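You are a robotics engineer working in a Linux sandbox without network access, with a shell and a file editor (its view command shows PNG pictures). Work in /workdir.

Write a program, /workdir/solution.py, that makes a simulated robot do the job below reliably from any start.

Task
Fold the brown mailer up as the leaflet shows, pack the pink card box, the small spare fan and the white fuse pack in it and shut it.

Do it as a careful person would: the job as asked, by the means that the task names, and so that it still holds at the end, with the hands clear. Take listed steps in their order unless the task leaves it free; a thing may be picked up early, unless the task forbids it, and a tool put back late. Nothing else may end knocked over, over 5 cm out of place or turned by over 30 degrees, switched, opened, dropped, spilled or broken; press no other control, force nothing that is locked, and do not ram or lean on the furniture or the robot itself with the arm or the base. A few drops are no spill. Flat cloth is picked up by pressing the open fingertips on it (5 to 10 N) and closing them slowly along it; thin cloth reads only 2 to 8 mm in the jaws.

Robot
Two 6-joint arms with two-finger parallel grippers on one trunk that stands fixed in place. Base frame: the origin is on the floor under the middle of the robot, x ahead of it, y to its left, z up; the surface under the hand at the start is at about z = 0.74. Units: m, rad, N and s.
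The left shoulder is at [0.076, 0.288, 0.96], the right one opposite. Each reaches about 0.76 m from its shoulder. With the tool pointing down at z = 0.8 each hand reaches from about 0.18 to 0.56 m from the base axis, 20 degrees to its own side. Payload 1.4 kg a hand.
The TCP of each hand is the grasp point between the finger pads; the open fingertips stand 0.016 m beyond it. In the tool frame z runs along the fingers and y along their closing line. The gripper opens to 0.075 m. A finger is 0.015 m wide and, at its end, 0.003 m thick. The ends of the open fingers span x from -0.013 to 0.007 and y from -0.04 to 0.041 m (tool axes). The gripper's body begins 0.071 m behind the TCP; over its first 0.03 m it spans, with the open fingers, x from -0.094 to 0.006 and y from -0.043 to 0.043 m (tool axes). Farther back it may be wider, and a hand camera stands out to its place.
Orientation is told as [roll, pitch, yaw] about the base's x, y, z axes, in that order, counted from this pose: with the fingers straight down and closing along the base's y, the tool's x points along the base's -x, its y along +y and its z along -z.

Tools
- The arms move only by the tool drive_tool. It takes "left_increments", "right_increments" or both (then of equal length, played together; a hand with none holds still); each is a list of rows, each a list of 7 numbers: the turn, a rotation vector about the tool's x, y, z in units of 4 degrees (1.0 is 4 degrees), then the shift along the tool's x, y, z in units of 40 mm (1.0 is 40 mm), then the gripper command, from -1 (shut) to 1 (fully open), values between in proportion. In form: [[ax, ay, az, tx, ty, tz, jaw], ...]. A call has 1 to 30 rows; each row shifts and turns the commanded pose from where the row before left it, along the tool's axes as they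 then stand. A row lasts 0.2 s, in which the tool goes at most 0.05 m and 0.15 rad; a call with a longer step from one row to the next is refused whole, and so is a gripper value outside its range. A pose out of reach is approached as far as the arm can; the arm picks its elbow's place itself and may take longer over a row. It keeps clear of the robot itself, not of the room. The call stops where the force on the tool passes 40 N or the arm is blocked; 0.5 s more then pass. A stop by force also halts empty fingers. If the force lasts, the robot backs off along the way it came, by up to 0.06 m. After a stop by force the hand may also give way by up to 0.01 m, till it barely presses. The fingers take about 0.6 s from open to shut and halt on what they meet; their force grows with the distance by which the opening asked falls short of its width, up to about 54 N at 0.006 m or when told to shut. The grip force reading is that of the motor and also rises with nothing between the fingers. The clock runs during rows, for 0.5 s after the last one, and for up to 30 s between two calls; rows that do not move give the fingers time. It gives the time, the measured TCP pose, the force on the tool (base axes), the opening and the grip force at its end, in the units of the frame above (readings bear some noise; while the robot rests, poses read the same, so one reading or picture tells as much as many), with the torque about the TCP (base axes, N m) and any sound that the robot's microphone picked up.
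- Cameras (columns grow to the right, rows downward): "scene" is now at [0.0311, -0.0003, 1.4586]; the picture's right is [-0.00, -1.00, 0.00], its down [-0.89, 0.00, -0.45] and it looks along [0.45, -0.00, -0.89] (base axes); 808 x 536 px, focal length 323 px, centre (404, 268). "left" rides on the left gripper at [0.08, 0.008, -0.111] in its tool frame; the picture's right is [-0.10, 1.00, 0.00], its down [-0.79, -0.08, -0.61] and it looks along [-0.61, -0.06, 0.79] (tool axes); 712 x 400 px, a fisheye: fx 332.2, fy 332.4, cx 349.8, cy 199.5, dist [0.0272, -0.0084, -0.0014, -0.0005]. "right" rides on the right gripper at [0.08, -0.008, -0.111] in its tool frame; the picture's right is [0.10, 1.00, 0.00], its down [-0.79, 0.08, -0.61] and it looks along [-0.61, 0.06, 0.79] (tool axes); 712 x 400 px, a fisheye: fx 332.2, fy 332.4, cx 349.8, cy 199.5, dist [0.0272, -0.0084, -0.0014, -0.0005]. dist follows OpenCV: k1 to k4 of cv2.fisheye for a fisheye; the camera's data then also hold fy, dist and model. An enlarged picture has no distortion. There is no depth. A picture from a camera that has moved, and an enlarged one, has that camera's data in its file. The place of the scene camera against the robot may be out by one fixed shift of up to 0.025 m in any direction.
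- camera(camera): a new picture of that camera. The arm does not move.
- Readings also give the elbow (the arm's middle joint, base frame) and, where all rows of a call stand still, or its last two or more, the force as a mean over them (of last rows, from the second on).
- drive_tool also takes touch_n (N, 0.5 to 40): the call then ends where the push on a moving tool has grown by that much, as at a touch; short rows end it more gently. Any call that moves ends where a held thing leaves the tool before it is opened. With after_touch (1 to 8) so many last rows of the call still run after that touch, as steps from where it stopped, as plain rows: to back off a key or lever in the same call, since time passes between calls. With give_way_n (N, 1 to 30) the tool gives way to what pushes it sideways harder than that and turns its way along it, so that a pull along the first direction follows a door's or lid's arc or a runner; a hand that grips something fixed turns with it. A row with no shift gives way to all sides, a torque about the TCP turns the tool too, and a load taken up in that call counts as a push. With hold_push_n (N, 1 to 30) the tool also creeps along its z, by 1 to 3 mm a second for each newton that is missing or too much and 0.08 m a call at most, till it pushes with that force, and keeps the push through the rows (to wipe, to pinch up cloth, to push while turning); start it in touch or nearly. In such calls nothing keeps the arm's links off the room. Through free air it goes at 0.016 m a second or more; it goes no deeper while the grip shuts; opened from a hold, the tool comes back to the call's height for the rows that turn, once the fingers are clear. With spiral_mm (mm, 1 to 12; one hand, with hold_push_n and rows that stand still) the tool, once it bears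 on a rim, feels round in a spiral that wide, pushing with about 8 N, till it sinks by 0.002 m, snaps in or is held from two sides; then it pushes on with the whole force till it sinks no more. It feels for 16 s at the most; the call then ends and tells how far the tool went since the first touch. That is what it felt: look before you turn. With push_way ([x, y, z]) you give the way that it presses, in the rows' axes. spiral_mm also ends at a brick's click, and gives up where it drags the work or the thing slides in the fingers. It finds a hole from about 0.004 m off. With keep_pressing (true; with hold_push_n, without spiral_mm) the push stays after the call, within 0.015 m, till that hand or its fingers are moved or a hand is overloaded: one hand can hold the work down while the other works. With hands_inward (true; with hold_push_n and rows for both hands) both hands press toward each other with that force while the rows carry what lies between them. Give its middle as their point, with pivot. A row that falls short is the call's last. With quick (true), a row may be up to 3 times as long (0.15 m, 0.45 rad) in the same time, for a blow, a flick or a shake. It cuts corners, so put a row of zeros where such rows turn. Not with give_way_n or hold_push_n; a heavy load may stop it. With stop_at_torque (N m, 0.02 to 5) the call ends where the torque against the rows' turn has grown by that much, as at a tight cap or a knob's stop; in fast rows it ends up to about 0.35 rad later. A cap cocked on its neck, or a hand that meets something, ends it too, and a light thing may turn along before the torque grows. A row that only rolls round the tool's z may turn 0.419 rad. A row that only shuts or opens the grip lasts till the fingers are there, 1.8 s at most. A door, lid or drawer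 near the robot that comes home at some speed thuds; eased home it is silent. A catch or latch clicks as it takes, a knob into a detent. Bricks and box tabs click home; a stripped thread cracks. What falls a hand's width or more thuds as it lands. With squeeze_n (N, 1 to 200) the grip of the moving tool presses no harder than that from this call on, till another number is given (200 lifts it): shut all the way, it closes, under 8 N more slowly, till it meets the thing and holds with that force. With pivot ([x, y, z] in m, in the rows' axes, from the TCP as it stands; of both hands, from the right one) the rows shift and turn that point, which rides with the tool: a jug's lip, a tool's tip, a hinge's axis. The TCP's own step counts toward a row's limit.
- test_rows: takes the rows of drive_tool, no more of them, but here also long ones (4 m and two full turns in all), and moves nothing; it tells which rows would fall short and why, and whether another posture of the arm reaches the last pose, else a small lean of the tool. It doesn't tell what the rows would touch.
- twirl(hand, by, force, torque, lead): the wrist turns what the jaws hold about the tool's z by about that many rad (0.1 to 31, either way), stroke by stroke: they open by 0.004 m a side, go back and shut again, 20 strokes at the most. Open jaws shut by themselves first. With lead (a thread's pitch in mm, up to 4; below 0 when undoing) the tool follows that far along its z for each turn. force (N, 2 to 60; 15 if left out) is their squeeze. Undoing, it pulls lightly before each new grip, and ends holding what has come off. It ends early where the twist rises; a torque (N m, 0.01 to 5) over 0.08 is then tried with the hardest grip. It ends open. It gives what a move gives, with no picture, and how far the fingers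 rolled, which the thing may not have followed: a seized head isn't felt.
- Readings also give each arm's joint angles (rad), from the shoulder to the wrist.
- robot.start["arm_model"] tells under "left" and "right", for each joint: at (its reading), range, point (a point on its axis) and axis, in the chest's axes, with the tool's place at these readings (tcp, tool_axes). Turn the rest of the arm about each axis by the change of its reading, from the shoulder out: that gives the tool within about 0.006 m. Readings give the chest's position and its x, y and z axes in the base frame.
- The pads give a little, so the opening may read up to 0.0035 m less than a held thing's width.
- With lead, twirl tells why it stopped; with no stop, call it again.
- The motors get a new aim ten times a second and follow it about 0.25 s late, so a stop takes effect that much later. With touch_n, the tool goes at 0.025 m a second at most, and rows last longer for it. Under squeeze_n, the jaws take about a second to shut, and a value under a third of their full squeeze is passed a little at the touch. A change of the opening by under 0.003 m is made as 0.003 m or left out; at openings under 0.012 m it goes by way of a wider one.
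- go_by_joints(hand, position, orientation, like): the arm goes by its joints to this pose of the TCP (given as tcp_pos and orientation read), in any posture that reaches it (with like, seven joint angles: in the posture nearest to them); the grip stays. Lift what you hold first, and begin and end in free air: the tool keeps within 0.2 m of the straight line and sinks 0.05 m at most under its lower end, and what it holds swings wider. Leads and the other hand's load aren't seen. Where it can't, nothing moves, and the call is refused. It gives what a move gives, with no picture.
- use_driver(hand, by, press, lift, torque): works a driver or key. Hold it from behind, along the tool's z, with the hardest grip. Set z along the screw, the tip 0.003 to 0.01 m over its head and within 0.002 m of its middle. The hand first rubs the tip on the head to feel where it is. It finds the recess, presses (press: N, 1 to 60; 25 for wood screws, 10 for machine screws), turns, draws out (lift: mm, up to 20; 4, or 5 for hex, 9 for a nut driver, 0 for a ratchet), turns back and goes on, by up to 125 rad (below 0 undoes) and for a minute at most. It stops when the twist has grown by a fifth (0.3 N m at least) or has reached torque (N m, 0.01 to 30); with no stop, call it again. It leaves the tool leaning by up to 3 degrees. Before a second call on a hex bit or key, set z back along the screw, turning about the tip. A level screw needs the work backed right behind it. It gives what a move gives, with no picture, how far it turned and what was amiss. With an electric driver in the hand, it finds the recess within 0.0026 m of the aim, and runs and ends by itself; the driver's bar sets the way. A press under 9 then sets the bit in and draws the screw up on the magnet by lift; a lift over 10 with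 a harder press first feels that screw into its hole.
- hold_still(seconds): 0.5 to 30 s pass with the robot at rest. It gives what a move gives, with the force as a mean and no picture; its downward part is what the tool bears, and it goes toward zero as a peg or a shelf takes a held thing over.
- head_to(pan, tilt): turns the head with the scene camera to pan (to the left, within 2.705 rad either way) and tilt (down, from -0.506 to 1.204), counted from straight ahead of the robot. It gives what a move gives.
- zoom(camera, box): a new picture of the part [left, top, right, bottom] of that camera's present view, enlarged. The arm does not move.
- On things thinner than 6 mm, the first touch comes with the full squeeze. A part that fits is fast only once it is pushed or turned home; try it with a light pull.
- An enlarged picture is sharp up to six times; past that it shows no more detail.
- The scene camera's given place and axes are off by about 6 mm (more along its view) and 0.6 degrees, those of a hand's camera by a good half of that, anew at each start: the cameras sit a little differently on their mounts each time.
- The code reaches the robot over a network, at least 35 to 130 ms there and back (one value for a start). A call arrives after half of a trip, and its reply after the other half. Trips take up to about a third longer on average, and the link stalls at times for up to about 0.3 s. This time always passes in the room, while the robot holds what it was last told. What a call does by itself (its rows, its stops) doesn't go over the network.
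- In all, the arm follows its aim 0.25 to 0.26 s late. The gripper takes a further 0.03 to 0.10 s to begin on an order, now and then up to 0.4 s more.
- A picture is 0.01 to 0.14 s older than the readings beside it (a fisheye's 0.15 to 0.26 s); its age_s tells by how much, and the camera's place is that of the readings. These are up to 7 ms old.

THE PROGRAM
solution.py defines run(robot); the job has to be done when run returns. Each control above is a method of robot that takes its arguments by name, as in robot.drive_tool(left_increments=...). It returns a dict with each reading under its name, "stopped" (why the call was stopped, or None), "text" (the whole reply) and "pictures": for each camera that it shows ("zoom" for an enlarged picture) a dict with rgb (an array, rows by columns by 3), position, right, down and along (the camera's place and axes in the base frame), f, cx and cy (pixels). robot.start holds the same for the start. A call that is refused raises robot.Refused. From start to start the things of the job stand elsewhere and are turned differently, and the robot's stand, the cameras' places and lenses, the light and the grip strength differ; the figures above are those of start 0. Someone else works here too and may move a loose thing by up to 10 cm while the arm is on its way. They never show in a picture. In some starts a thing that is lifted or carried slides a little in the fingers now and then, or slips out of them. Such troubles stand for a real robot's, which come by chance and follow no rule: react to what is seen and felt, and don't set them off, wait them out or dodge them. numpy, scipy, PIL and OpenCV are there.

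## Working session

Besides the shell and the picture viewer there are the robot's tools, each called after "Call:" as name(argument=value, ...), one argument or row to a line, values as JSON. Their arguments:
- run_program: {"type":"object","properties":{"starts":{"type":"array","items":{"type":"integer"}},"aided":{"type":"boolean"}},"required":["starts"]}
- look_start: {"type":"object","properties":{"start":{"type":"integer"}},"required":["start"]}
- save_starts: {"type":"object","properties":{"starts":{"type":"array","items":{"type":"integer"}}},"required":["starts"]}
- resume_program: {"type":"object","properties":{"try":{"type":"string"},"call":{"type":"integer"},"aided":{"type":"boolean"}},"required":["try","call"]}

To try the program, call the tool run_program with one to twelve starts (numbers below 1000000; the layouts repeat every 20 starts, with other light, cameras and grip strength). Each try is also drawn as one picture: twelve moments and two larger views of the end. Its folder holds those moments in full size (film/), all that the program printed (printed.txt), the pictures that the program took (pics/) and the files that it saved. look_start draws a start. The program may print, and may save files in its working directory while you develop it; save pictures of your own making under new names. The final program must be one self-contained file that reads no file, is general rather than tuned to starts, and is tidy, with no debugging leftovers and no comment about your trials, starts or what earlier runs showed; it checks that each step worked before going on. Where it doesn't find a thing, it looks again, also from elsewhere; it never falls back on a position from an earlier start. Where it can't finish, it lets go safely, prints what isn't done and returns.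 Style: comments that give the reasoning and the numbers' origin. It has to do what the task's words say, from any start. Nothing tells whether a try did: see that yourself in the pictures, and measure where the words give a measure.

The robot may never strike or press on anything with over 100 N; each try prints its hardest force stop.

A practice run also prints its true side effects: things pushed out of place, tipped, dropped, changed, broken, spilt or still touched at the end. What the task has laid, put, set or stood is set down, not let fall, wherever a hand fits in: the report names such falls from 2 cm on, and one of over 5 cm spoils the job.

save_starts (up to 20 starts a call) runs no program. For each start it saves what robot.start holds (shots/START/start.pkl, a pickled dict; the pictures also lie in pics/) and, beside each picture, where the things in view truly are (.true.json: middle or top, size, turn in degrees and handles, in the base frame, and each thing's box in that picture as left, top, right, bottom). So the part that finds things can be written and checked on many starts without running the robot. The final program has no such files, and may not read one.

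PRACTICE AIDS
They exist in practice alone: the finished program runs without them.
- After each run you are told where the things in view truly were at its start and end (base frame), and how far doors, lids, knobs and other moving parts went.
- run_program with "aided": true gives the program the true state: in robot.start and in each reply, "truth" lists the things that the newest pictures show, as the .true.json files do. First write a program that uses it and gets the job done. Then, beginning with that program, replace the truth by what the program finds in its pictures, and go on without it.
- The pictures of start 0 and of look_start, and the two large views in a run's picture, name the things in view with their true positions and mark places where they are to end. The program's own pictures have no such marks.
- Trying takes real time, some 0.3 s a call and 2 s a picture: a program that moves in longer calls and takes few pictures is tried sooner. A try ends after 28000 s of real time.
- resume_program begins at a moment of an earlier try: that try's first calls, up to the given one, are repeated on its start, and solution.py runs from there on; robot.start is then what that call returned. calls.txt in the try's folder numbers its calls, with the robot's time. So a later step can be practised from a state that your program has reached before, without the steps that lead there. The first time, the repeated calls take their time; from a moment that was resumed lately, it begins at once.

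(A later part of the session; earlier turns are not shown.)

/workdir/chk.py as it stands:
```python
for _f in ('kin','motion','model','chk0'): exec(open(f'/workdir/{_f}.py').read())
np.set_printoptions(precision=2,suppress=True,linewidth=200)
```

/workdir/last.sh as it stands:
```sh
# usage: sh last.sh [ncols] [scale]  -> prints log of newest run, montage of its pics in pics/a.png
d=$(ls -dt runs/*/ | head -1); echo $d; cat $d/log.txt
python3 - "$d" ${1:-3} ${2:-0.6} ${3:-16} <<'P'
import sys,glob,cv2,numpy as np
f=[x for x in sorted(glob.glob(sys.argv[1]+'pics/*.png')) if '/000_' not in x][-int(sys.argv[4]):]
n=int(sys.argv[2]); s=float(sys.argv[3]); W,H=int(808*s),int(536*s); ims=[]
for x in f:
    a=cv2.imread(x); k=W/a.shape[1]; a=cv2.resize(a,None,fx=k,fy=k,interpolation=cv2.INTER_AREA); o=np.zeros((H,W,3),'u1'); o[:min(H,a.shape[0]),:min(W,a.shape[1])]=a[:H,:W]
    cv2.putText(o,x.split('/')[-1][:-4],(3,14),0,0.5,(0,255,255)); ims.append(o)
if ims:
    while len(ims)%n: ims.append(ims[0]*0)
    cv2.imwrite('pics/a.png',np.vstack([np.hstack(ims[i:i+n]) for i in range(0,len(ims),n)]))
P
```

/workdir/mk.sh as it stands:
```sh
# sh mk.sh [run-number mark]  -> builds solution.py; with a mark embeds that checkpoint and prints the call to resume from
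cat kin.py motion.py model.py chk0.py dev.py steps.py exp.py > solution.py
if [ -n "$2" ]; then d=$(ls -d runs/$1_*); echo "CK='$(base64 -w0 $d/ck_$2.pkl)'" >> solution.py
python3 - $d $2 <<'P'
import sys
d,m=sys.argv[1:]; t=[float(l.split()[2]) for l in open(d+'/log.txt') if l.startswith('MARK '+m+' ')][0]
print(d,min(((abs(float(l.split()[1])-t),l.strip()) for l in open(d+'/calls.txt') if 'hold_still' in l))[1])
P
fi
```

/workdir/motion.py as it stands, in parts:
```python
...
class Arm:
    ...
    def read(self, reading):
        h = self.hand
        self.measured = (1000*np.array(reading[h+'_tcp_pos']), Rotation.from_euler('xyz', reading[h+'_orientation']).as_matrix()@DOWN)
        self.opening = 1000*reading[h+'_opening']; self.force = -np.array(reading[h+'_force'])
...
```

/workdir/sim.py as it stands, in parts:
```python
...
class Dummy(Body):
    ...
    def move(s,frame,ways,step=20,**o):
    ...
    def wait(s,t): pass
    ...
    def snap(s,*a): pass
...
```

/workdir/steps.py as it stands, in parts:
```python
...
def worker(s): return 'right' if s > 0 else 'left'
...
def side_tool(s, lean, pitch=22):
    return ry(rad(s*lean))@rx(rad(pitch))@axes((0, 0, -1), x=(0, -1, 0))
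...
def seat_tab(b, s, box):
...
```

```bash
cd /workdir && cat chk0.py dev.py steps.py exp.py
```

```text
# offline clearance checks (dev only)
def _finger():
    Z=[16,3,-11,-30,-48,-58,-64]; XL=[-6,-19,-34,-54,-73,-94,-94]; TH=[3,5.5,8,14,20,20,20]; P=[]
    for z in [16,12,8,4,-1,-6,-12,-18,-25,-32,-40,-48,-56,-64]:
        xl=np.interp(-z,-np.array(Z),XL); t=np.interp(-z,-np.array(Z),TH)
        for x in np.linspace(xl,6.5,max(3,int((6.5-xl)/9)+1)): P+=[(x,0,z),(x,t,z)]
        if t>7: P+=[(xl,t/2,z),(6.5,t/2,z)]
    return np.array(P)
FING=_finger(); NF=len(FING)
def spheres(h,q,gap):
    """mm, world; returns (n,4). first NF: finger +y, next NF: finger -y"""
    p,R,P,A=chain(h,q)
    L=[np.c_[(FING+[0,gap/2,0])*[1,s,1],np.zeros(NF)] for s in (1,-1)]
    L.append([(x,y,-76,14) for x in (-80,-62,-44,-26,-8) for y in (-30,-10,10,30)])
    L.append([(-44,0,z,31) for z in (-105,-130,-155)])
    L.append([(x,SIDE[h]*8*(x+20)/104,-118,r) for x,r in ((5,8),(20,8),(35,8),(50,8),(62,8),(84,20))])
    S=np.vstack(L).astype(float); S[:,:3]=S[:,:3]@R.T+p
    up=SIDE[h]*A[4]; ax=(P[4]-P[3])/74; fa=rz(-SIDE[h]*q[0])@ry(q[1]+q[2]-np.pi/2)[:,0]
    W=[(*(P[4]+55*up),42),(*P[4],36),(*(P[3]+40*up+30*ax),36),(*P[3],45)]+[(*(P[3]-fa*t),42) for t in np.linspace(30,240,7)]
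    return np.vstack([S,W])
def sgap(A,B):
    a=np.r_[A[:2*NF:3],A[2*NF:]]; b=np.r_[B[:2*NF:3],B[2*NF:]]
    return (np.linalg.norm(a[:,None,:3]-b[None,:,:3],axis=2)-a[:,None,3]-b[None,:,3]).min()
def stand(S):
    return min((np.hypot(np.maximum(S[:,0]-162,0),np.maximum(S[:,2]-890,0))-S[:,3]).min(),(np.hypot(S[:,0],S[:,1])-S[:,3]-60).min())
def poly_d(poly,xy):
    a=poly; e=np.roll(poly,-1,0)-a; d=xy[:,None]-a; t=np.clip((d*e).sum(2)/(e*e).sum(1),0,1)
    dist=np.linalg.norm(d-t[...,None]*e,axis=2).min(1)
    cr=((a[:,1]>xy[:,None,1])!=(a[:,1]+e[:,1]>xy[:,None,1]))&(d[...,0]<e[:,0]*d[...,1]/np.where(abs(e[:,1])<1e-9,1e-9,e[:,1]))
    return np.where(cr.sum(1)%2==1,0,dist)
def panel_d(F,S):
    """S in box frame -> {panel: distances}"""
    out={}
    for k,(R,t) in F.items():
        l=(S[:,:3]-t)@R; poly=PANELS[k][3]; lo,hi=poly.min(0),poly.max(0)
        d=np.linalg.norm(np.c_[np.maximum(np.maximum(lo-l[:,:2],l[:,:2]-hi),0),l[:,2]],axis=1)-S[:,3]; near=d<25
        if near.any(): d[near]=np.hypot(poly_d(poly,l[near,:2]),l[near,2])-S[near,3]
        out[k]=d-CARD/2
    return out
class Place:
    def __init__(s,x,y,yaw,R=None,z=0): s.c=np.array([x,y,740.+z]); s.R=rz(np.radians(yaw))@(np.eye(3) if R is None else R)
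    def q(s,h,p,R,gap=0,f=0):
        Rw=s.R@R; return inverse(h,s.c+s.R@np.array(p,float)-Rw@[0,f*(gap/2+1.5),16],Rw)
    def box(s,S): return np.c_[(S[:,:3]-s.c)@s.R,S[:,3]]
def check(pl,h,p,R,gap=0,f=0,ang=None,other=None,skip=(),tipskip=(),F=None,near=14):
    q=pl.q(h,p,R,gap,f); m=margin(q); o={'joint':np.degrees(m)}
    if m<-0.3: return o,None
    S=spheres(h,q,gap); o['stand']=stand(S); big=np.r_[np.tile(FING[:,2]<0,2),np.ones(len(S)-2*NF,bool)]
    o['table']=(S[big,2]-S[big,3]).min()-740
    if other is not None: o['hands']=sgap(S,other)
    if ang is not None or F is not None:
        B=pl.box(S); far=np.r_[np.tile(FING[:,2]<16-near,2),np.ones(len(S)-2*NF,bool)]
        for k,d in panel_d(F or frames(ang),B).items():
            if k in skip: o[k]=d[2*NF:].min()
            elif k in tipskip: o[k]=d[far].min()
            else: o[k]=d.min()
    return o,S
def brief(o,n=4): return ' '.join(f'{k}:{v:.0f}' for k,v in sorted(o.items(),key=lambda e:e[1])[:n])
def tool(az,tilt,roll):
    """box frame. az: where the hand stands seen from the tip (0=+u, -90=front); tilt from vertical; roll 0: camera on the hand's low side"""
    return rz(np.radians(az))@ry(np.radians(tilt))@np.diag([1.,-1,-1])@rz(np.radians(roll))
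CAL={(0, 'left'): [-0.0159, 0.0305, -0.0231, 0.0392, 0.0149, 0.0199, 0.002, -0.0002, -0.0019, 0.002, -0.0089, -0.0004, 0.0, -0.0057, 0.0039, 0.0147, -0.0047, -0.0043], (0, 'right'): [0.0013, -0.0486, 0.0361, -0.0502, -0.0191, 0.0235, 0.0057, -0.0011, -0.003, -0.001, 0.0018, 0.0008, 0.0, 0.0134, 0.007, 0.0094, 0.0126, -0.0005], (7, 'left'): [-0.0088, 0.0205, -0.0264, 0.0299, 0.01, 0.0248, 0.0007, -0.0024, -0.0028, -0.0063, -0.0002, 0.0002, -0.0, -0.0017, 0.0052, 0.015, -0.002, 0.0002], (7, 'right'): [-0.0079, -0.0208, 0.0133, -0.0206, -0.0213, -0.0009, -0.0041, 0.0048, -0.0042, 0.0056, 0.0014, -0.0015, -0.0, 0.0062, 0.007, 0.0062, 0.0027, 0.0003]}
import pickle
np.set_printoptions(precision=2,suppress=True,linewidth=200)
def say(*a):
    with open('log.txt','a') as f: print(*a,file=f)
def DEBUG(b,paths):
    n=max(map(len,paths.values())); g=[]
    for k in sorted(set(list(range(0,n,3))+[n-1])):
        S={h:spheres(h,inverse(h,*e[:2]),max(e[2],0)) for h in SIDE for e in [paths[h][k] if h in paths else (*b.arms[h].goal,b.arms[h].gap)]}
        g.append((sgap(S['left'],S['right']),min(stand(a) for a in S.values()),min((a[2*NF:,2]-a[2*NF:,3]).min() for a in S.values())-TABLE))
    g=np.min(g,0)
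    if g.min()<8: say('   TIGHT hands,stand,table',np.round(g))
TN={'front wall':'front','back wall':'back','lid':'lid','tuck flap':'tuck'}
for _n,_w in (('R','right'),('L','left')): TN.update({_w+' front ear':'fear'+_n,_w+' back ear':'bear'+_n,_w+' outer wall':'outer'+_n,_w+' wall top':'top'+_n,_w+' inner wall':'inner'+_n,_w+' lid wing':'wing'+_n})
class Dev(Body):
    def __init__(s,robot,start):
        super().__init__(robot); s.ang={}; s.T={}; s.shown={}; s.box=None
        for h,a in s.arms.items(): a.errors=np.array(CAL[start,h]); a.rebase()
        s.truth(robot.start); s.scene={k:v for k,v in robot.start['pictures']['scene'].items() if k!='rgb'}
    def note(s,r): super().note(r); s.truth(r)
    def truth(s,r):
        for t in r.get('truth',[]):
            n=t['name'].replace('brown mailer ',''); s.T[n]=t
            if n in TN: s.ang[TN[n]]=t['now']
            elif 'now' in t: s.ang[n]=t['now']
        m=s.T['brown mailer']; s.box=on_table(1000*m['centre'][0],1000*m['centre'][1],m['yaw']); s.M=(round(1000*m['centre'][0]),round(1000*m['centre'][1]),round(1000*m['centre'][2])-741,m['yaw'],m['tilt'])
    def rep(s,tag,*hs,f=0,frame=None):
        fr=frame or s.box; o=tag+' '
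        for h in hs: a=s.arms[h]; o+=f"{h[0]}{np.round(fr.local(a.tip(f))).astype(int).tolist()} g{a.opening:.0f} F{np.round(a.force@fr.R).astype(int).tolist()} ".replace(', ',',')
        st=dict(M=s.M,**{k:round(v) for k,v in s.ang.items()})
        say(o+' '.join(f'{k}={v}'.replace(' ','') for k,v in st.items() if s.shown.get(k,0)!=v)); s.shown=st
    def look(s,half=240,up=40):
        pic=s.scene
        d=(s.box.origin+[20,0,up])/1000-pic['position']; z=d@pic['along']
        u=pic['cx']+pic['f']*(d@pic['right'])/z; v=pic['cy']+pic['f']*(d@pic['down'])/z
        w=pic['f']*half/1000/z; hh=w*536/808
        r=s.robot.zoom(camera='scene',box=[int(u-w),int(v-hh),int(u+w),int(v+hh)]); s.truth(r); return r
    def snap(s,h): s.truth(s.robot.camera(camera=h))
    def park(s,*hs):
        s.move(WORLD,{h:[dict(p=(250,420*SIDE[h],934),R=DOWN,joints=True,F=(0,0,0))] for h in hs or SIDE})
    def mark(s,name):
        s.wait(0.5); say('MARK',name,s.reply['time'])
        pickle.dump(({h:a.__dict__ for h,a in s.arms.items()},s.ang,s.T,s.scene),open(f'ck_{name}.pkl','wb'))
def resumed(robot,start):
    import base64
    A,ang,T,scene=pickle.loads(base64.b64decode(CK)); s=Dev.__new__(Dev); Body.__init__(s,robot); s.ang,s.T,s.shown,s.scene=ang,T,{},scene
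    for h,a in s.arms.items(): a.__dict__.update(A[h])
    s.truth(robot.start); return s
GRIP_U = 55
def worker(s): return 'right' if s > 0 else 'left'
def holder(s): return 'left' if s > 0 else 'right'
def fold_front(b, box, top=146):
    H, W = 'left', 'right'
    b.move(box, {H: [dict(p=(-55, 55, 60), R=axes((0.95, 0, -1), y=(0, 1, 0)), gap=75, joints=True), dict(p=(-55, 55, 10)), dict(p=(-55, 55, 2), step=3), dict(F=(0, 0, -20))]})
    R = axes((-0.45, sind(17), -cosd(17)), x=(1, 0, 0)); f = np.sign(-R[1, 1])
    def at(a, k=1):
        v, z = (-46-62.5*cosd(a), -16+62.5*sind(a)) if a < 73 else (-51.5-46*cosd(a), 46*sind(a))
        return dict(p=(50, v, z), F=k*vec(0, 3*max(sind(a), a < 90), 3*cosd(a)), step=4, f=f)
    b.move(box, {W: [dict(p=(50, -125, 50), R=R, gap=75, f=f, joints=True), dict(p=(50, -125, -14), step=8), dict(p=(50, -110, -14), F=(0, 4, 0), step=3)]+[at(a) for a in range(5, top+1, 5)]})
    b.rep('top'); b.wait(10); b.rep('held')
    b.move(box, {W: [at(a, 0) for a in range(top-6, 60, -8)]+[dict(p=(50, -100, 100))]})
    b.move(box, {H: [dict(F=(0, 0, 0)), dict(by=(-30, 0, 100))]}); b.rep('front')
def grip_R(s, lean=40): return axes((s*sind(lean), 0, -cosd(lean)), x=(-s, 0, 0))
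def front_grip(s, lean, tilt=0, z=0):
    Q = rx(rad(tilt)); o = vec(0, -51.5, 0)
    return dict(p=o+Q@vec(-GRIP_U*s, 0, 32)+[0, 0, z], R=Q@grip_R(s, lean))
def take_front(b, box, s, lean=40):
    g = front_grip(s, lean)
    b.move(box, {holder(s): [dict(p=g['p']-g['R'][:, 2]*75, R=g['R'], gap=45, joints=True), dict(g, step=10), dict(gap=-5, n=5)]})
def lean_tool(az, tilt, roll, s=1):
    R = rz(rad(az))@ry(rad(tilt))@np.diag([1., -1, -1])@rz(rad(roll))
    return R if s > 0 else np.diag([-1., 1, 1])@R@np.diag([1., -1, 1])
def carry(b, s, box, to, lean=40):
    b.move(box, {holder(s): [dict(front_grip(s, lean, 15, 25), F=(0, 0, 0), step=8), dict(front_grip(s, lean, 15, 25), frame=to, step=12), dict(front_grip(s, lean), frame=to, step=5)]})
def crease_back(b, box, lean, top=64):
    R = lean_tool(45, 32, 70)
    b.move(box, {'right': [dict(p=(70, 76, 50), R=R, gap=0, joints=True), dict(p=(50, 76, 12)), dict(p=(50, 76, 4), step=3), dict(F=(0, 0, -9))]})
    def at(a, F=0):
        g = front_grip(1, lean, -a/8); g['p'] = g['p']+103*vec(0, 1-cosd(a), sind(a))
        return dict(g, F=F*vec(0, sind(a), cosd(a)), step=8)
    b.move(box, {'left': [at(a, 1.5) for a in np.linspace(0, top, 13)[1:]]}); b.wait(6); b.rep('beta')
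    b.move(box, {'left': [at(a) for a in np.linspace(top, 30, 7)[1:]]})
    b.move(box, {'right': [dict(F=(0, 0, 0)), dict(by=(30, 0, 45)), dict(by=(110, -10, 30))]}); b.park('right')
    b.move(box, {'left': [at(a) for a in range(25, -1, -5)]}); b.rep('lowered')
def lid_grip(back, lid=0):
    R, t = frames(dict(back=back, lid=lid))['lid']
    return dict(p=R@[60, 180, 0]+t, R=R@axes((-cosd(40), -sind(40), 0), x=(sind(40), -cosd(40), 0)))
def let_go(b, h, back=80):
    a = b.arms[h]; b.move(WORLD, {h: [dict(F=(0, 0, 0)), dict(gap=45, n=5), dict(by=-a.goal[1][:, 2]*back)]}); b.park(h)
def held_box(b, s):
    arm = b.arms[holder(s)]; tip = arm.tip(); n = arm.actual()[1][:, 1]; n = n*np.sign(n@(arm.goal[1]@grip_R(s).T)[:, 1]) if 0 else n*grip_R(s)[1, 1]
    v = vec(n[0], n[1], 0)/np.hypot(n[0], n[1]); u = np.cross(v, (0, 0, 1)); up = np.cross(u, n)
    hinge = tip-up*(tip[2]-TABLE-CARD/2)/up[2]
    return Frame(hinge+51.5*v+GRIP_U*s*u-[0, 0, CARD/2], np.c_[u, v, (0, 0, 1)])
def sweep(b, h, frame, at, stops, force, most, extra=lambda a: np.zeros(3), f=0, tag=''):
    """follow the arc at(a) from stop to stop; the push along it is learnt from the lag"""
    def way(a): d = at(a+.5)['p']-at(a-.5)['p']; return d/np.linalg.norm(d)
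    for a0, a1 in zip(stops, stops[1:]):
        n = max(2, int(abs(a1-a0)/4))
        b.move(frame, {h: [dict(at(a), F=force*way(a)+extra(a), step=8) for a in np.linspace(a0, a1, n+1)[1:]]})
        more, lag = b.arms[h].shortfall(frame.R@way(a1), f); b.rep(f'{tag} {a1} f{force:.1f} lag{lag:.0f}')
        force = np.clip(force+0.8*more, 0, most)
    return force
def fold_back(b, a0, lean, top=160):
    b.move(held_box(b, 1), {'left': [dict(front_grip(1, lean, 22), F=(0, 0, -12))]}); box = held_box(b, 1)
    g = lid_grip(a0)
    b.move(box, {'right': [dict(p=g['p']-g['R'][:, 2]*70, R=g['R'], gap=70, joints=True), dict(g, step=10), dict(gap=-5, n=5)]}); b.rep('lid pinched', 'right', frame=box)
    def lid(a): return np.interp(a, (25, 60, 95, 160), (0, -5, -8, -62))
    def at(a): return lid_grip(a, lid(a))
    def extra(a): return -np.interp(a, (25, 55), (0, 4))*vec(0, cosd(a), sind(a))
    F = sweep(b, 'right', box, at, (a0, 45, 62, 80, 98, 110, 122, 134, 145, 153, top, top, top), 1, 14, extra, tag='back')
    b.look(); b.wait(10); b.rep('held', 'right', frame=box)
    b.move(box, {'right': [dict(lid_grip(a, l), F=(0, 0, 0), step=8) for a, l in ((145, -52), (130, -40), (115, -25), (100, -5), (90, 8))]}); b.wait(4)
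    b.move(box, {'right': [dict(lid_grip(90, -12), step=8)]}); let_go(b, 'right', 70); b.look(); b.rep('released')
def mirror(s, p): return vec(s*p[0], p[1], p[2])
def press_down(b, s, lean, tilt=5):
    b.move(held_box(b, s), {holder(s): [dict(front_grip(s, lean, tilt), F=(0, 0, -12))]}); return held_box(b, s)
EARS = {'bear': ((6, 60, 60), (-36, 60, 88)), 'fear': ((-25, 48, 75), (16, 50, 25))}
def fold_ear(b, s, box, ear, ang, top=156, hold=5):
    h = worker(s); sv = 1 if ear == 'bear' else -1
    def at(a, F=0):
        R = lean_tool(*[np.interp(a, (0, 160), k) for k in zip(*EARS[ear])])
        Q, t = frames({**ang, ear+'R': a})[ear+'R']; n = -Q[:, 2]
        p = Q@[85+35, sv*(51.5+25), 0]+t+n*(6.3*abs(n@R[:, 0])+3*abs(n@R[:, 1])+CARD/2)
        return dict(p=mirror(s, p), R=R if s > 0 else np.diag([-1., 1, 1])@R@np.diag([1., -1, 1]), F=mirror(s, -F*n), step=6)
    g = at(-32 if ear == 'bear' else -18)
    b.move(box, {h: [dict(p=g['p']-60*g['R'][:, 2], R=g['R'], gap=0, joints=True), g]})
    b.move(box, {h: [at(a, 1) for a in np.linspace(-12, top, 18)]}); b.rep(ear+' top', h, frame=box); b.wait(hold); b.rep('held')
    g = at(60)
    b.move(box, {h: [at(a) for a in np.linspace(top-10, 60, 8)]+[dict(by=-70*g['R'][:, 2]+[0, 0, 30])]}); b.rep(ear)
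def side_tool(s, lean, pitch=22):
    return ry(rad(s*lean))@rx(rad(pitch))@axes((0, 0, -1), x=(0, -1, 0))
def roll_side(b, s, hold):
    h, H = worker(s), holder(s); box = hold.box()
    def upper(outer, total, r=37):
        top = min(0.85*total, 85); return on(dict(outerR=outer, topR=top, innerR=total-top), 'innerR', 158.1+r, 0, -2.9)
    R = side_tool(s, 60); p = mirror(s, upper(20, 0))
    b.move(box, {h: [dict(p=p+[s*70, 0, 25], R=R, gap=0, f=s, joints=True)]})
    b.move(box, {H: [dict(hold.tipped, F=(0, 0, 0), step=8)]}); b.rep('lifted')
    b.move(box, {h: [dict(p=p+[s*40, 0, 0], f=s), dict(p=p, step=10)]})
    box = hold.set_down(box); b.rep('on finger', h, frame=box)
    b.move(box, {h: [dict(p=mirror(s, upper(a, 0)), f=s, gap=np.interp(a, (45, 90), (0, 70)), F=vec(-s*sind(a), 0, cosd(a)), step=8) for a in range(25, 91, 5)]}); b.rep('up')
    def at(total):
        p = upper(90, total, np.interp(total, (110, 160), (37, 54))); d = p-[92, 0, np.interp(total, (110, 160), (31, 12))]
        lean = np.clip(np.degrees(np.arctan2(d[2], -d[0])), 0, 60)
        return dict(p=mirror(s, p), R=side_tool(s, lean), gap=min(np.hypot(d[0], d[2])-3, 70), f=s, F=(-s, 0, -1.5), step=6)
    for a0, a1 in ((10, 50), (60, 90), (100, 130), (140, 160)):
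        b.move(box, {h: [at(a) for a in range(a0, a1+1, 10)]}); b.rep(f'roll {a1}', h, frame=box, f=s)
    return seat_tab(b, s, box)
def seat_tab(b, s, box):
    h = worker(s); R = side_tool(s, 0, 47)
    def rep(t): b.rep(f"{t} {b.reply[h+'_gripper_force']}", h, frame=box)
    b.move(box, {h: [dict(p=(s*91, 22, 21), R=R, gap=24, f=-s, F=(0, 0, 0), step=4)]}); rep('pitched')
    b.move(box, {h: [dict(gap=-5, n=8, f=0, p=(s*85, 22, 21))]}, squeeze_n=9); b.wait(1); rep('pinched')
    for F in (8, 14, 20, 26):
        b.move(box, {h: [dict(p=(s*85, 22, 13), F=(0, 0, -F), n=4)]}); rep(f'press {F}')
    b.move(box, {h: [dict(gap=24, n=5)]}); rep('opened')
    b.move(box, {h: [dict(F=(0, 0, 0)), dict(p=(s*85, -15, 90), R=side_tool(s, 0))]}, squeeze_n=200); b.rep('side')
    return box
class FrontHold:
    def __init__(self, b, lean):
        self.b, self.hand = b, 'left'; self.down = front_grip(1, lean, 3)
        self.tipped = front_grip(1, lean, 25, 40); self.tipped['R'] = ry(rad(-12))@self.tipped['R']
    def box(self): return held_box(self.b, 1)
    def set_down(self, box):
        self.b.move(box, {self.hand: [dict(self.down, step=6), dict(F=(0, 0, -12))]}); return self.box()
class SideHold(FrontHold):
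    def __init__(self, b, s, box):
        self.b, self.s, self.hand = b, s, worker(s); R = side_tool(s, 0); p = vec(85*s, 0, 30)
        self.down = dict(p=p, R=R); self.tipped = dict(p=p+[0, 0, 12], R=ry(rad(13*s))@R)
        b.move(box, {self.hand: [dict(p=p+[0, -20, 55], R=R, gap=36, joints=True), dict(self.down, step=10), dict(gap=-5, n=5)]})
        self.v = box.local(b.arms[self.hand].tip())[1]
    def box(self):
        arm = self.b.arms[self.hand]; n = -arm.actual()[1][:, 1]; u = vec(n[0], n[1], 0)/np.hypot(n[0], n[1]); v = np.cross((0, 0, 1), u)
        o = arm.tip()-85.2*self.s*u-self.v*v; o[2] = TABLE; return Frame(o, np.c_[u, v, (0, 0, 1)])
    def carry(self, to):
        up = dict(p=self.down['p']+[0, 0, 12], R=self.down['R'])
        self.b.move(self.box(), {self.hand: [dict(up, F=(0, 0, 0), step=6), dict(up, frame=to, step=12)]}); return self.set_down(to)
def right_back_wall(b, s, box, back):
    def at(a): return dict(p=mirror(s, on(dict(back=a, bearR=90), 'bearR', 85+30, 51.5+32)), R=rx(rad(a-75))@side_tool(s, 0, 15), step=6)
    g = at(back); h = worker(s)
    b.move(box, {h: [dict(p=g['p']-60*g['R'][:, 2], R=g['R'], gap=36, joints=True), dict(g, step=10), dict(gap=-5, n=5)]}, squeeze_n=8)
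    b.move(box, {h: [at(a) for a in np.linspace(back, 96, 5)]}); b.rep('upright', h, frame=box)
    b.move(box, {h: [dict(gap=36, n=4), dict(by=(0, -25, 60))]}, squeeze_n=200); b.rep('righted')
def first(b):
    b.park(); b.look(); box=b.box
    R=axes((0,0.35,-1),y=(-1,0,0))
    b.move(box,{h:[dict(p=(-s*170,62,60),R=R,gap=0,joints=True),dict(p=(-s*170,62,10)),dict(p=(-s*170,62,0),step=3),dict(p=(-s*170,-38,0),step=6),dict(p=(-s*170,-30,60))] for h,s in SIDE.items()})
    b.rep('pushed'); fold_front(b,b.box); b.park('right')
    take_front(b,b.box,1,20); b.rep('pinched','left')
    P1=on_table(392,0,-105); P2=on_table(420,55,-127)
    carry(b,1,b.box,P1,20); crease_back(b,P1,20); carry(b,1,P1,P2,20); b.rep('P2'); b.mark('P2')
def second(b):
    fold_back(b,b.ang['back'],20)
    P3=on_table(455,30,-100); carry(b,1,held_box(b,1),P3,20); b.mark('walls')
def ears(b,s,lean=20):
    box=press_down(b,s,lean); b.look(); b.rep('down'); ang=dict(front=85,back=b.ang['back'],lid=-12)
    fold_ear(b,s,box,'bear',ang); b.look(); fold_ear(b,s,box,'fear',ang); b.look(); b.rep('ears'); return box
def left_side(b,box):
    hold=SideHold(b,1,box); let_go(b,'left'); box=hold.carry(on_table(450,-30,-80)); b.look(); b.rep('held R'); say(box.origin); ang=dict(front=87,back=85,lid=-18)
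    fold_ear(b,-1,box,'bear',ang,158); b.look(); fold_ear(b,-1,box,'fear',ang); b.look(); b.mark('earsL')
    roll_side(b,-1,hold); b.park('left'); let_go(b,'right'); b.look(); b.rep('end'); b.mark('tray')
def run(robot):
    b=resumed(robot,7); b.look(); box=seat_tab(b,1,held_box(b,1)); b.look(); b.rep('end'); b.mark('sideR')
    if b.ang['outerR']>85: left_side(b,box)
```

Call:
resume_program(
  try="040_start7",
  call=75,
  aided=true,
)

```text
start 7: the program ran to its end; ended at 275 s after 12 calls; force stops 0; side effects: spares box front is still touched; picture: runs/043_start7/film.png
truly, at the start (base frame, m): brown mailer middle [0.471, -0.017, 0.741], turned -84.0 degrees; pink card box middle [0.396, -0.326, 0.748], turned 34.0 degrees; brown mailer inside top [0.475, -0.017, 0.743], turned -84.0 degrees; small spare fan middle [0.555, 0.193, 0.748], turned 56.0 degrees; white fuse pack middle [0.508, -0.331, 0.748], turned 91.0 degrees; brown mailer right front ear middle [0.401, -0.132, 0.741], turned to -0.0 degrees (shut 90.0, open 0.0); brown mailer right inner wall middle [0.49, -0.205, 0.741], turned to -0.0 degrees (shut 90.0, open 0.0); brown mailer right wall top middle [0.487, -0.171, 0.741], turned to -0.0 degrees (shut 90.0, open 0.0); brown mailer right outer wall middle [0.483, -0.136, 0.741], turned to -0.0 degrees (shut 90.0, open 0.0); brown mailer front wall middle [0.389, -0.026, 0.741], turned to 0.0 degrees (shut 90.0, open 0.0); brown mailer right back ear middle [0.563, -0.116, 0.741], turned to 0.0 degrees (shut 90.0, open 0.0); brown mailer left inner wall middle [0.451, 0.171, 0.741], turned to -0.0 degrees (shut 90.0, open 0.0); brown mailer left front ear middle [0.379, 0.082, 0.741], turned to -0.0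 degrees (shut 90.0, open 0.0); brown mailer back wall middle [0.554, -0.008, 0.741], turned to -0.0 degrees (shut 90.0, open 0.0); brown mailer left wall top middle [0.455, 0.137, 0.741], turned to -0.0 degrees (shut 90.0, open 0.0); brown mailer right lid wing middle [0.645, -0.1, 0.741], turned to 0.0 degrees (shut 90.0, open 0.0)
truly, at the end (base frame, m): brown mailer middle [0.45, 0.028, 0.742], turned -99.0 degrees; pink card box middle [0.396, -0.326, 0.748], turned 34.0 degrees; brown mailer inside top [0.454, 0.028, 0.743], turned -99.0 degrees; small spare fan middle [0.601, 0.183, 0.748], turned 56.0 degrees; white fuse pack middle [0.508, -0.331, 0.748], turned 91.0 degrees; brown mailer right inner wall middle [0.434, -0.067, 0.807], turned to 58.6 degrees (shut 90.0, open 0.0); brown mailer left front ear middle [0.414, 0.143, 0.771], turned to -1.1 degrees (shut 90.0, open 0.0); brown mailer right front ear middle [0.406, -0.051, 0.773], turned to 89.4 degrees (shut 90.0, open 0.0); brown mailer front wall middle [0.397, 0.037, 0.773], turned to 86.4 degrees (shut 90.0, open 0.0); brown mailer right wall top middle [0.43, -0.097, 0.794], turned to 51.5 degrees (shut 90.0, open 0.0); brown mailer right outer wall middle [0.433, -0.078, 0.766], turned to 51.8 degrees (shut 90.0, open 0.0); brown mailer right back ear middle [0.47, -0.063, 0.775], turned to 85.2 degrees (shut 90.0, open 0.0); brown mailer left outer wall middle [0.469, 0.147, 0.742], turned to 0.9 degrees (shut 90.0, open 0.0); brown mailer left wall top middle [0.475, 0.181, 0.743], turned to 1.1 degrees (shut 90.0, open 0.0); brown mailer right lid wing middle [0.519, -0.084, 0.847], turned to 0.4 degrees (shut 90.0, open 0.0); brown mailer left back ear middle [0.53, 0.123, 0.77],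 turned to -17.2 degrees (shut 90.0, open 0.0)
truly, parts that move: brown mailer right front ear turns from 90 (shut) to 0 (open) degrees: -0 at the start, -0 to 91.3 on the way, 89.4 at the end; brown mailer right inner wall turns from 90 (shut) to 0 (open) degrees: -0 at the start, -0 to 100.7 on the way, 58.6 at the end; brown mailer right wall top turns from 90 (shut) to 0 (open) degrees: -0 at the start, -0 to 89.6 on the way, 51.5 at the end; brown mailer right outer wall turns from 90 (shut) to 0 (open) degrees: -0 at the start, -0 to 90.4 on the way, 51.8 at the end; brown mailer front wall turns from 90 (shut) to 0 (open) degrees: 0 at the start, 0 to 87 on the way, 86.4 at the end; brown mailer right back ear turns from 90 (shut) to 0 (open) degrees: 0 at the start, 0 to 90.1 on the way, 85.2 at the end; brown mailer left inner wall turns from 90 (shut) to 0 (open) degrees: -0 at the start, -0 to -0 on the way, -0 at the end; brown mailer left front ear turns from 90 (shut) to 0 (open) degrees: -0 at the start, -1.1 to -0 on the way, -1.1 at the end
```

```bash
cd /workdir && sh last.sh 3 0.7 6 | tail -42
```

```text
runs/043_start7/
pitched 1.5 r[80,11,16] g24 F[0,2,-1] M=(450,28,1,-99.0,1) fearR=89 innerR=82 topR=84 outerR=89 front=87 bearR=89 innerL=1 fearL=-1 back=84 topL=1 outerL=1 bearL=-17 lid=-19
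pinched 6.2 r[84,15,16] g18 F[2,1,1] M=(450,28,0,-99.0,0) fearR=90 innerR=98 topR=73 outerR=90 front=86 bearR=90
press 8 6.1 r[84,13,12] g18 F[-2,4,-16] innerR=99
press 14 5.5 r[85,12,10] g18 F[-2,4,-22] 
press 20 9.7 r[88,8,4] g17 F[-6,3,-27] innerR=100 topR=72
press 26 7.3 r[90,6,2] g17 F[-3,2,-30] innerR=101 back=83
opened 0.0 r[87,5,1] g24 F[0,1,-32] M=(450,28,1,-99.0,0) fearR=91 innerR=86 topR=80 outerR=89 bearR=89
side fearR=89 innerR=59 topR=52 outerR=52 bearR=85
end 
MARK sideR 274.5
```

View /workdir/runs/043_start7/film.png

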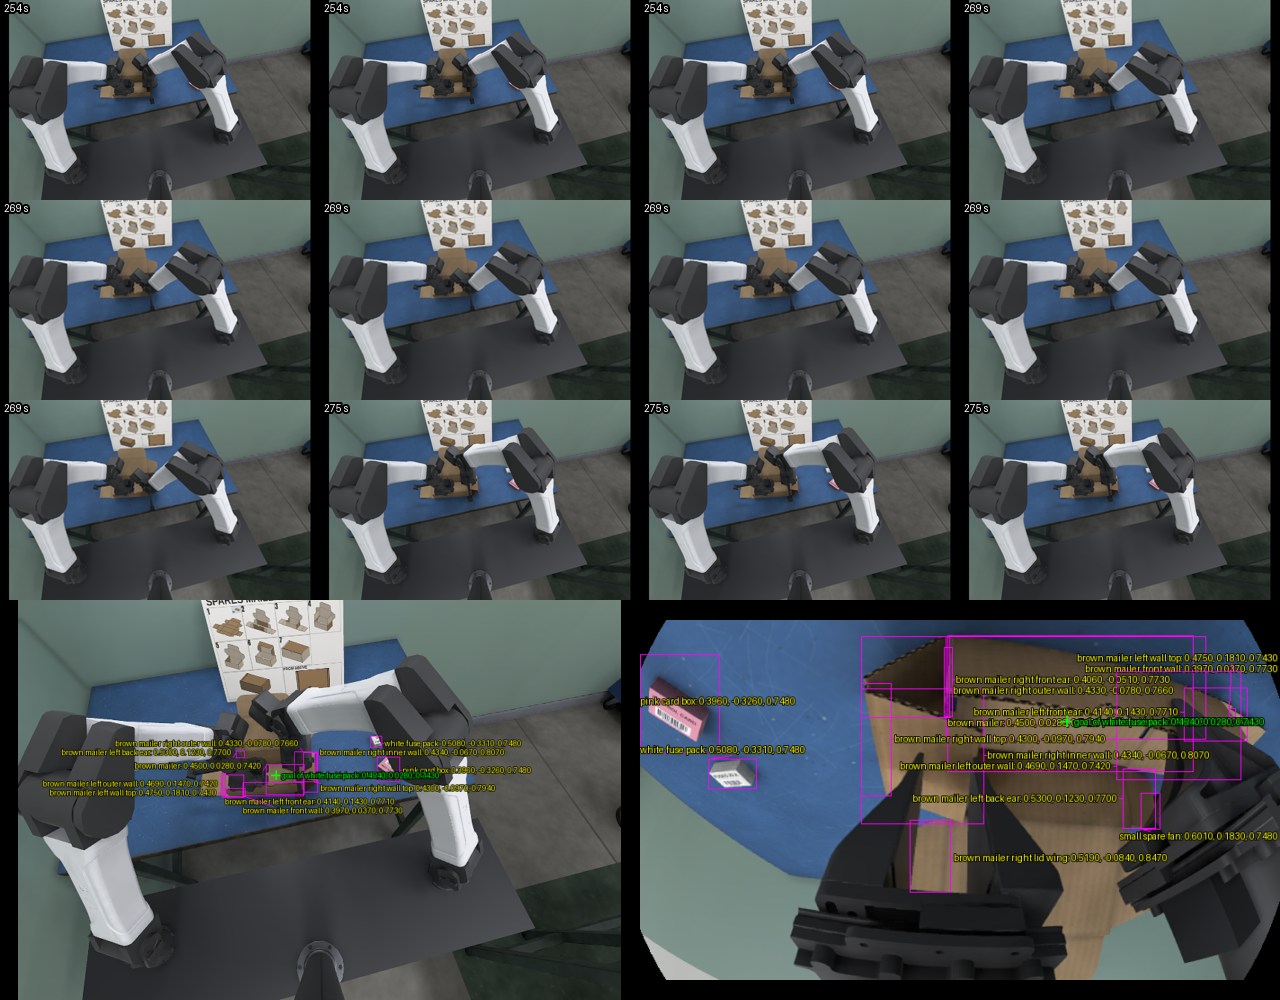

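```bash
cd /workdir && cat runs/040_start7/log.txt | tail -40; echo; cat runs/041*/log.txt | tail -20; echo; cat runs/042*/log.txt | tail -20; ls runs/040_start7 runs/040_start7/film; cat d1.py sim.py
```

```text
upright r[87,20,31] g3 F[1,-1,-1] M=(451,27,1,-100.0,1) fearR=91 front=85 bearR=90 fearL=-1 back=93 outerL=1 bearL=-17 lid=-19
righted M=(451,27,1,-100.0,0) front=84 bearR=85
lifted M=(442,23,45,-101.0,14) front=59 innerL=1 fearL=0 back=85 topL=1
on finger r[189,2,31] g0 F[0,0,-1] M=(448,27,1,-100.0,0) innerR=8 topR=8 outerR=15 front=87 fearL=-1 back=82
up innerR=5 topR=6 outerR=88 front=86 bearR=89
roll 50 r[59,1,87] g70 F[-5,2,-4] fearR=92 innerR=10 topR=51 outerR=90 bearR=91
roll 90 r[46,1,65] g58 F[-3,0,-1] M=(448,27,0,-100.0,0) fearR=91 innerR=12 topR=84 bearR=90
roll 130 r[47,0,39] g46 F[-4,1,-3] innerR=44 topR=87 back=83
roll 160 r[61,2,17] g29 F[-2,1,-4] innerR=69 topR=90 back=84
MARK rolled 255.4
   NOTE stopped in row 3 (right hand): the held thing left the tool; the commanded pose is now the measured one
gap 18 6.4 r[93,3,13] g17 F[-4,2,-1] M=(448,28,1,-100.0,0) fearR=90 innerR=100 topR=72
   NOTE stopped in row 3 (right hand): the held thing left the tool; the commanded pose is now the measured one
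gap 14 4.2 r[93,3,13] g14 F[0,-1,-3] M=(448,28,0,-100.0,0) innerR=106 topR=69 front=87
   NOTE stopped in row 2 (right hand): the held thing left the tool; the commanded pose is now the measured one
gap 10 20.9 r[94,2,10] g9 F[3,-1,1] innerR=103 topR=77
gap 6 37.5 r[94,3,10] g8 F[2,-2,2] M=(448,28,1,-100.0,0) innerR=104
gap -5 37.6 r[94,3,10] g8 F[4,-2,3] topR=76 bearR=89
eased r[89,3,10] g8 F[4,-2,2] 
side fearR=89 innerR=103
end back=83
MARK sideR 283.3

bear top l[-79,82,49] g0 F[11,-7,-6] M=(421,20,31,-70.0,20) fearR=74 innerR=100 outerR=20 bearR=80 outerL=-10 bearL=13 wingL=-26
held M=(421,20,31,-69.0,20) outerL=-9
bear M=(424,25,1,-71.0,0) innerR=99 outerR=0 outerL=0 bearL=10 wingL=-18 lid=-20
fear top l[-54,-42,26] g0 F[1,1,-1] M=(429,26,1,-73.0,0) front=71 back=76
held M=(430,26,1,-73.0,0)
fear M=(432,27,1,-74.0,0) wingL=-21
MARK earsL 338.3
lifted M=(452,51,4,-75.0,4) innerR=65 topR=12 outerR=2
on finger l[-180,-21,33] g0 F[1,0,-2] M=(452,51,1,-75.0,0) innerR=88 topR=-1 outerR=0
up M=(453,51,1,-75.0,0) topR=-2
roll 50 l[-58,-5,86] g70 F[2,1,-3] 
roll 90 l[-47,-6,62] g57 F[0,0,1] innerR=89
roll 130 l[-45,-4,34] g47 F[0,1,0] 
roll 160 l[-57,-4,13] g29 F[3,2,-1] 
pinched l[-90,-1,11] g0 F[-3,-2,1] 
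side 
pressed l[-133,-42,14] g0 F[0,1,-2] front=69 topL=0
side 
end M=(453,51,0,-75.0,0) innerR=64 topR=12 outerR=9
MARK tray 391.1

pinched r[89,5,16] g9 F[5,-3,-1] M=(448,28,0,-100.0,0) fearR=90 innerR=110 topR=70 outerR=90 front=86 bearR=90 innerL=1 fearL=-1 back=84 topL=1 outerL=1 bearL=-17 lid=-19
eased r[89,4,16] g8 F[2,-2,1] 
slid r[89,3,14] g8 F[2,0,-13] 
side M=(448,27,1,-100.0,0) innerR=109
pressed r[82,-6,53] g0 F[2,0,-10] M=(448,27,0,-100.0,0) innerR=108
side M=(448,27,1,-100.0,0) fearR=89 innerR=64 topR=49 outerR=52 bearR=85
end 
MARK sideR 277.5
runs/040_start7:
calls.txt
ck_rolled.pkl
ck_sideR.pkl
film
film.png
log.txt
pics
printed.txt
solution.py

runs/040_start7/film:
00_0s.png
01_27s.png
02_51s.png
03_64s.png
04_85s.png
05_104s.png
06_124s.png
07_153s.png
08_186s.png
09_213s.png
10_252s.png
11_283s.png
from sim import *
exec(open('exp.py').read())
def resumed(r,s):
    global b
    b=Dummy(3); b.box=P=on_table(450,27,-100); take_front(b,P,1,20); b.put('right',P,(75,0,14),side_tool(1,5),29); b.rep('x'); b.res=[]; b.ang=dict(back=76,lid=-20,outerR=90); return b
run(None); print([(t,k,round(v)) for t,c in b.res for k,v in c.items() if v<15])
from chk import *
exec(open('/workdir/steps.py').read())
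def say(*a): pass
def DEBUG(b,paths): pass
class Dummy(Body):
    """kinematic dry run: collects least margins per tag"""
    def __init__(s,every=2,full=True):
        st={}
        for h in SIDE: st.update({h+'_tcp_pos':[0.25,0.42*SIDE[h],0.95],h+'_orientation':[0,0,0],h+'_opening':0.075,h+'_force':[0,0,0]})
        s.arms={h:Arm(h,st) for h in SIDE}; s.res=[]; s.cur={}; s.every=every; s.full=full; s.ang={}; s.sounds=[]; s.reply=__import__('collections').defaultdict(float)
    def put(s,h,frame,p,R,gap=0,f=0):
        a=s.arms[h]; Rw=frame.R@R; a.goal=(frame.point(p)-Rw@tip_offset(f,gap),Rw); a.gap=gap
    def move(s,frame,ways,step=20,**o):
        paths={h:s.arms[h].plan(w,frame,step) for h,w in ways.items()}; n=max(map(len,paths.values()))
        for k in sorted(set(list(range(0,n,s.every))+[n-1])):
            S={}
            for h in SIDE:
                e=paths[h][min(k,len(paths[h])-1)] if h in paths else (*s.arms[h].goal,s.arms[h].gap); q=inverse(h,*e[:2]); m=np.degrees(margin(q))
                s.low('j'+h[0],m)
                if s.full and m>-10: S[h]=spheres(h,q,max(e[2],0)); s.low('stand'+h[0],stand(S[h])); s.low('table'+h[0],(S[h][2*NF:,2]-S[h][2*NF:,3]).min()-TABLE)
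            if len(S)==2: s.low('hands',sgap(S['left'],S['right']))
        for h,p in paths.items(): a=s.arms[h]; a.goal=a.measured=p[-1][:2]; a.opening=max(0,p[-1][2]); a.gap=p[-1][2]; a.push=p[-1][3]
    def low(s,k,v): s.cur[k]=min(s.cur.get(k,1e9),v)
    def rep(s,tag,*a,**k): s.res.append((tag,s.cur)); s.cur={}
    def wait(s,t): pass
    def mark(s,n): s.rep(n)
    def look(s,*a,**k): pass
    def snap(s,*a): pass
    def park(s,*hs): s.move(WORLD,{h:[dict(p=(250,420*SIDE[h],934),R=DOWN,joints=True,F=(0,0,0))] for h in hs or SIDE})
    def worst(s):
        o={}
        for t,c in s.res+[('end',s.cur)]:
            for k,v in c.items():
                if k not in o or v<o[k][0]: o[k]=(v,t)
        return o
    def summary(s,n=4): return ' '.join(f'{k}:{v:.0f}@{t}' for k,(v,t) in sorted(s.worst().items(),key=lambda e:e[1][0])[:n])
    def score(s): return min(v for v,t in s.worst().values())
```

```bash
cd /workdir && python3 - <<'P'
s=open('steps.py').read()
a=s.index('def seat_tab'); e=s.index('class FrontHold')
s=s[:a]+'''def seat_tab(b, s, box):
    h = worker(s); R = side_tool(s, 0, 45)
    def rep(t): b.rep(f"{t} {b.reply[h+'_gripper_force']}", h, frame=box)
    b.move(box, {h: [dict(p=(s*91, 38, 16), R=R, gap=26, f=-s, F=(0, 0, 0), step=4)]}); rep('pitched')
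    b.move(box, {h: [dict(gap=-5, n=8, f=0, p=(s*85, 38, 16))]}); b.wait(1); rep('pinched')
    b.move(box, {h: [dict(gap=13, n=5)]}); rep('eased')
    for F in (5, 10, 16):
        b.move(box, {h: [dict(p=(s*85, 38, 11), F=(0, 0, -F), n=4)]}); rep(f'press {F}')
    b.snap(h)
    b.move(box, {h: [dict(gap=-5, n=5)]}); rep('pinched')
    b.move(box, {h: [dict(gap=24, n=5)]}); rep('opened')
    b.move(box, {h: [dict(F=(0, 0, 0)), dict(p=(s*85, -15, 90), R=side_tool(s, 0))]}); b.rep('side')
    return box
'''+s[e:]
open('steps.py','w').write(s)
P
python3 d1.py; sh mk.sh 040 rolled
```

```text
[]
runs/040_start7 75 255.4 s hold_still
```

Call:
resume_program(
  try="040_start7",
  call=75,
  aided=true,
)

```text
start 7: the program crashed; ended at 376 s after 49 calls; force stops 0; side effects: spares box left back ear is still touched; spares box right side is still touched; spares box right inner is still touched; picture: runs/044_start7/film.png
truly, at the start (base frame, m): brown mailer middle [0.471, -0.017, 0.741], turned -84.0 degrees; pink card box middle [0.396, -0.326, 0.748], turned 34.0 degrees; brown mailer inside top [0.475, -0.017, 0.743], turned -84.0 degrees; small spare fan middle [0.555, 0.193, 0.748], turned 56.0 degrees; white fuse pack middle [0.508, -0.331, 0.748], turned 91.0 degrees; brown mailer right front ear middle [0.401, -0.132, 0.741], turned to -0.0 degrees (shut 90.0, open 0.0); brown mailer right inner wall middle [0.49, -0.205, 0.741], turned to -0.0 degrees (shut 90.0, open 0.0); brown mailer right wall top middle [0.487, -0.171, 0.741], turned to -0.0 degrees (shut 90.0, open 0.0); brown mailer right outer wall middle [0.483, -0.136, 0.741], turned to -0.0 degrees (shut 90.0, open 0.0); brown mailer front wall middle [0.389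, -0.026, 0.741], turned to 0.0 degrees (shut 90.0, open 0.0); brown mailer right back ear middle [0.563, -0.116, 0.741], turned to 0.0 degrees (shut 90.0, open 0.0); brown mailer left inner wall middle [0.451, 0.171, 0.741], turned to -0.0 degrees (shut 90.0, open 0.0); brown mailer left front ear middle [0.379, 0.082, 0.741], turned to -0.0 degrees (shut 90.0, open 0.0); brown mailer back wall middle [0.554, -0.008, 0.741], turned to -0.0 degrees (shut 90.0, open 0.0); brown mailer left wall top middle [0.455, 0.137, 0.741], turned to -0.0 degrees (shut 90.0, open 0.0); brown mailer right lid wing middle [0.645, -0.1, 0.741], turned to 0.0 degrees (shut 90.0, open 0.0)
truly, at the end (base frame, m): brown mailer middle [0.469, -0.038, 0.742], turned -81.0 degrees; pink card box middle [0.396, -0.326, 0.748], turned 34.0 degrees; brown mailer inside top [0.472, -0.038, 0.743], turned -81.0 degrees; small spare fan middle [0.601, 0.183, 0.748], turned 56.0 degrees; white fuse pack middle [0.508, -0.331, 0.748], turned 91.0 degrees; brown mailer right front ear middle [0.45, -0.127, 0.774], turned to 89.9 degrees (shut 90.0, open 0.0); brown mailer right inner wall middle [0.481, -0.119, 0.777], turned to 111.6 degrees (shut 90.0, open 0.0); brown mailer right outer wall middle [0.482, -0.125, 0.774], turned to 90.3 degrees (shut 90.0, open 0.0); brown mailer left back ear middle [0.49, 0.046, 0.775], turned to 103.2 degrees (shut 90.0, open 0.0); brown mailer right wall top middle [0.481, -0.122, 0.806], turned to 68.4 degrees (shut 90.0, open 0.0); brown mailer left front ear middle [0.424, 0.036, 0.774], turned to 101.8 degrees (shut 90.0, open 0.0); brown mailer left outer wall middle [0.45, 0.08, 0.744], turned to 4.6 degrees (shut 90.0, open 0.0); brown mailer right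 back ear middle [0.515, -0.117, 0.776], turned to 89.9 degrees (shut 90.0, open 0.0); brown mailer left inner wall middle [0.447, 0.098, 0.782], turned to 7.0 degrees (shut 90.0, open 0.0); brown mailer left wall top middle [0.445, 0.11, 0.75], turned to 99.9 degrees (shut 90.0, open 0.0); brown mailer back wall middle [0.524, -0.029, 0.774], turned to 81.1 degrees (shut 90.0, open 0.0)
truly, parts that move: brown mailer right front ear turns from 90 (shut) to 0 (open) degrees: -0 at the start, -0 to 91.3 on the way, 89.9 at the end; brown mailer right inner wall turns from 90 (shut) to 0 (open) degrees: -0 at the start, -0 to 112.2 on the way, 111.6 at the end; brown mailer right wall top turns from 90 (shut) to 0 (open) degrees: -0 at the start, -0 to 89.6 on the way, 68.4 at the end; brown mailer right outer wall turns from 90 (shut) to 0 (open) degrees: -0 at the start, -0 to 90.4 on the way, 90.3 at the end; brown mailer front wall turns from 90 (shut) to 0 (open) degrees: 0 at the start, 0 to 86.5 on the way, 84.9 at the end; brown mailer right back ear turns from 90 (shut) to 0 (open) degrees: 0 at the start, 0 to 90 on the way, 89.9 at the end; brown mailer left inner wall turns from 90 (shut) to 0 (open) degrees: -0 at the start, -7.3 to 18.7 on the way, 7 at the end; brown mailer left front ear turns from 90 (shut) to 0 (open) degrees: -0 at the start, -1.1 to 171.9 on the way, 101.8 at the end
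Traceback (most recent call last):
  File "solution.py", line 443, in run
    if b.ang['outerR']>85: left_side(b,box)
                           ~~~~~~~~~^^^^^^^
  File "solution.py", line 440, in left_side
    roll_side(b,-1,hold); b.park('left'); let_go(b,'right'); b.look(); b.rep('end'); b.mark('tray')
    ~~~~~~~~~^^^^^^^^^^^
  File "solution.py", line 384, in roll_side
    return seat_tab(b, s, box)
  File "solution.py", line 392, in seat_tab
    b.move(box, {h: [dict(p=(s*85, 38, 11), F=(0, 0, -F), n=4)]}); rep(f'press {F}')
    ~~~~~~^^^^^^^^^^^^^^^^^^^^^^^^^^^^^^^^^^^^^^^^^^^^^^^^^^^^^^^
  File "solution.py", line 132, in move
    if 'left the tool' not in why: raise Trouble('stopped: '+why)
                                   ^^^^^^^^^^^^^^^^^^^^^^^^^^^^^^
<run_path>.Trouble: stopped: stopped in row 4 (left hand): the arm was blocked; the commanded pose is now the measured one
```

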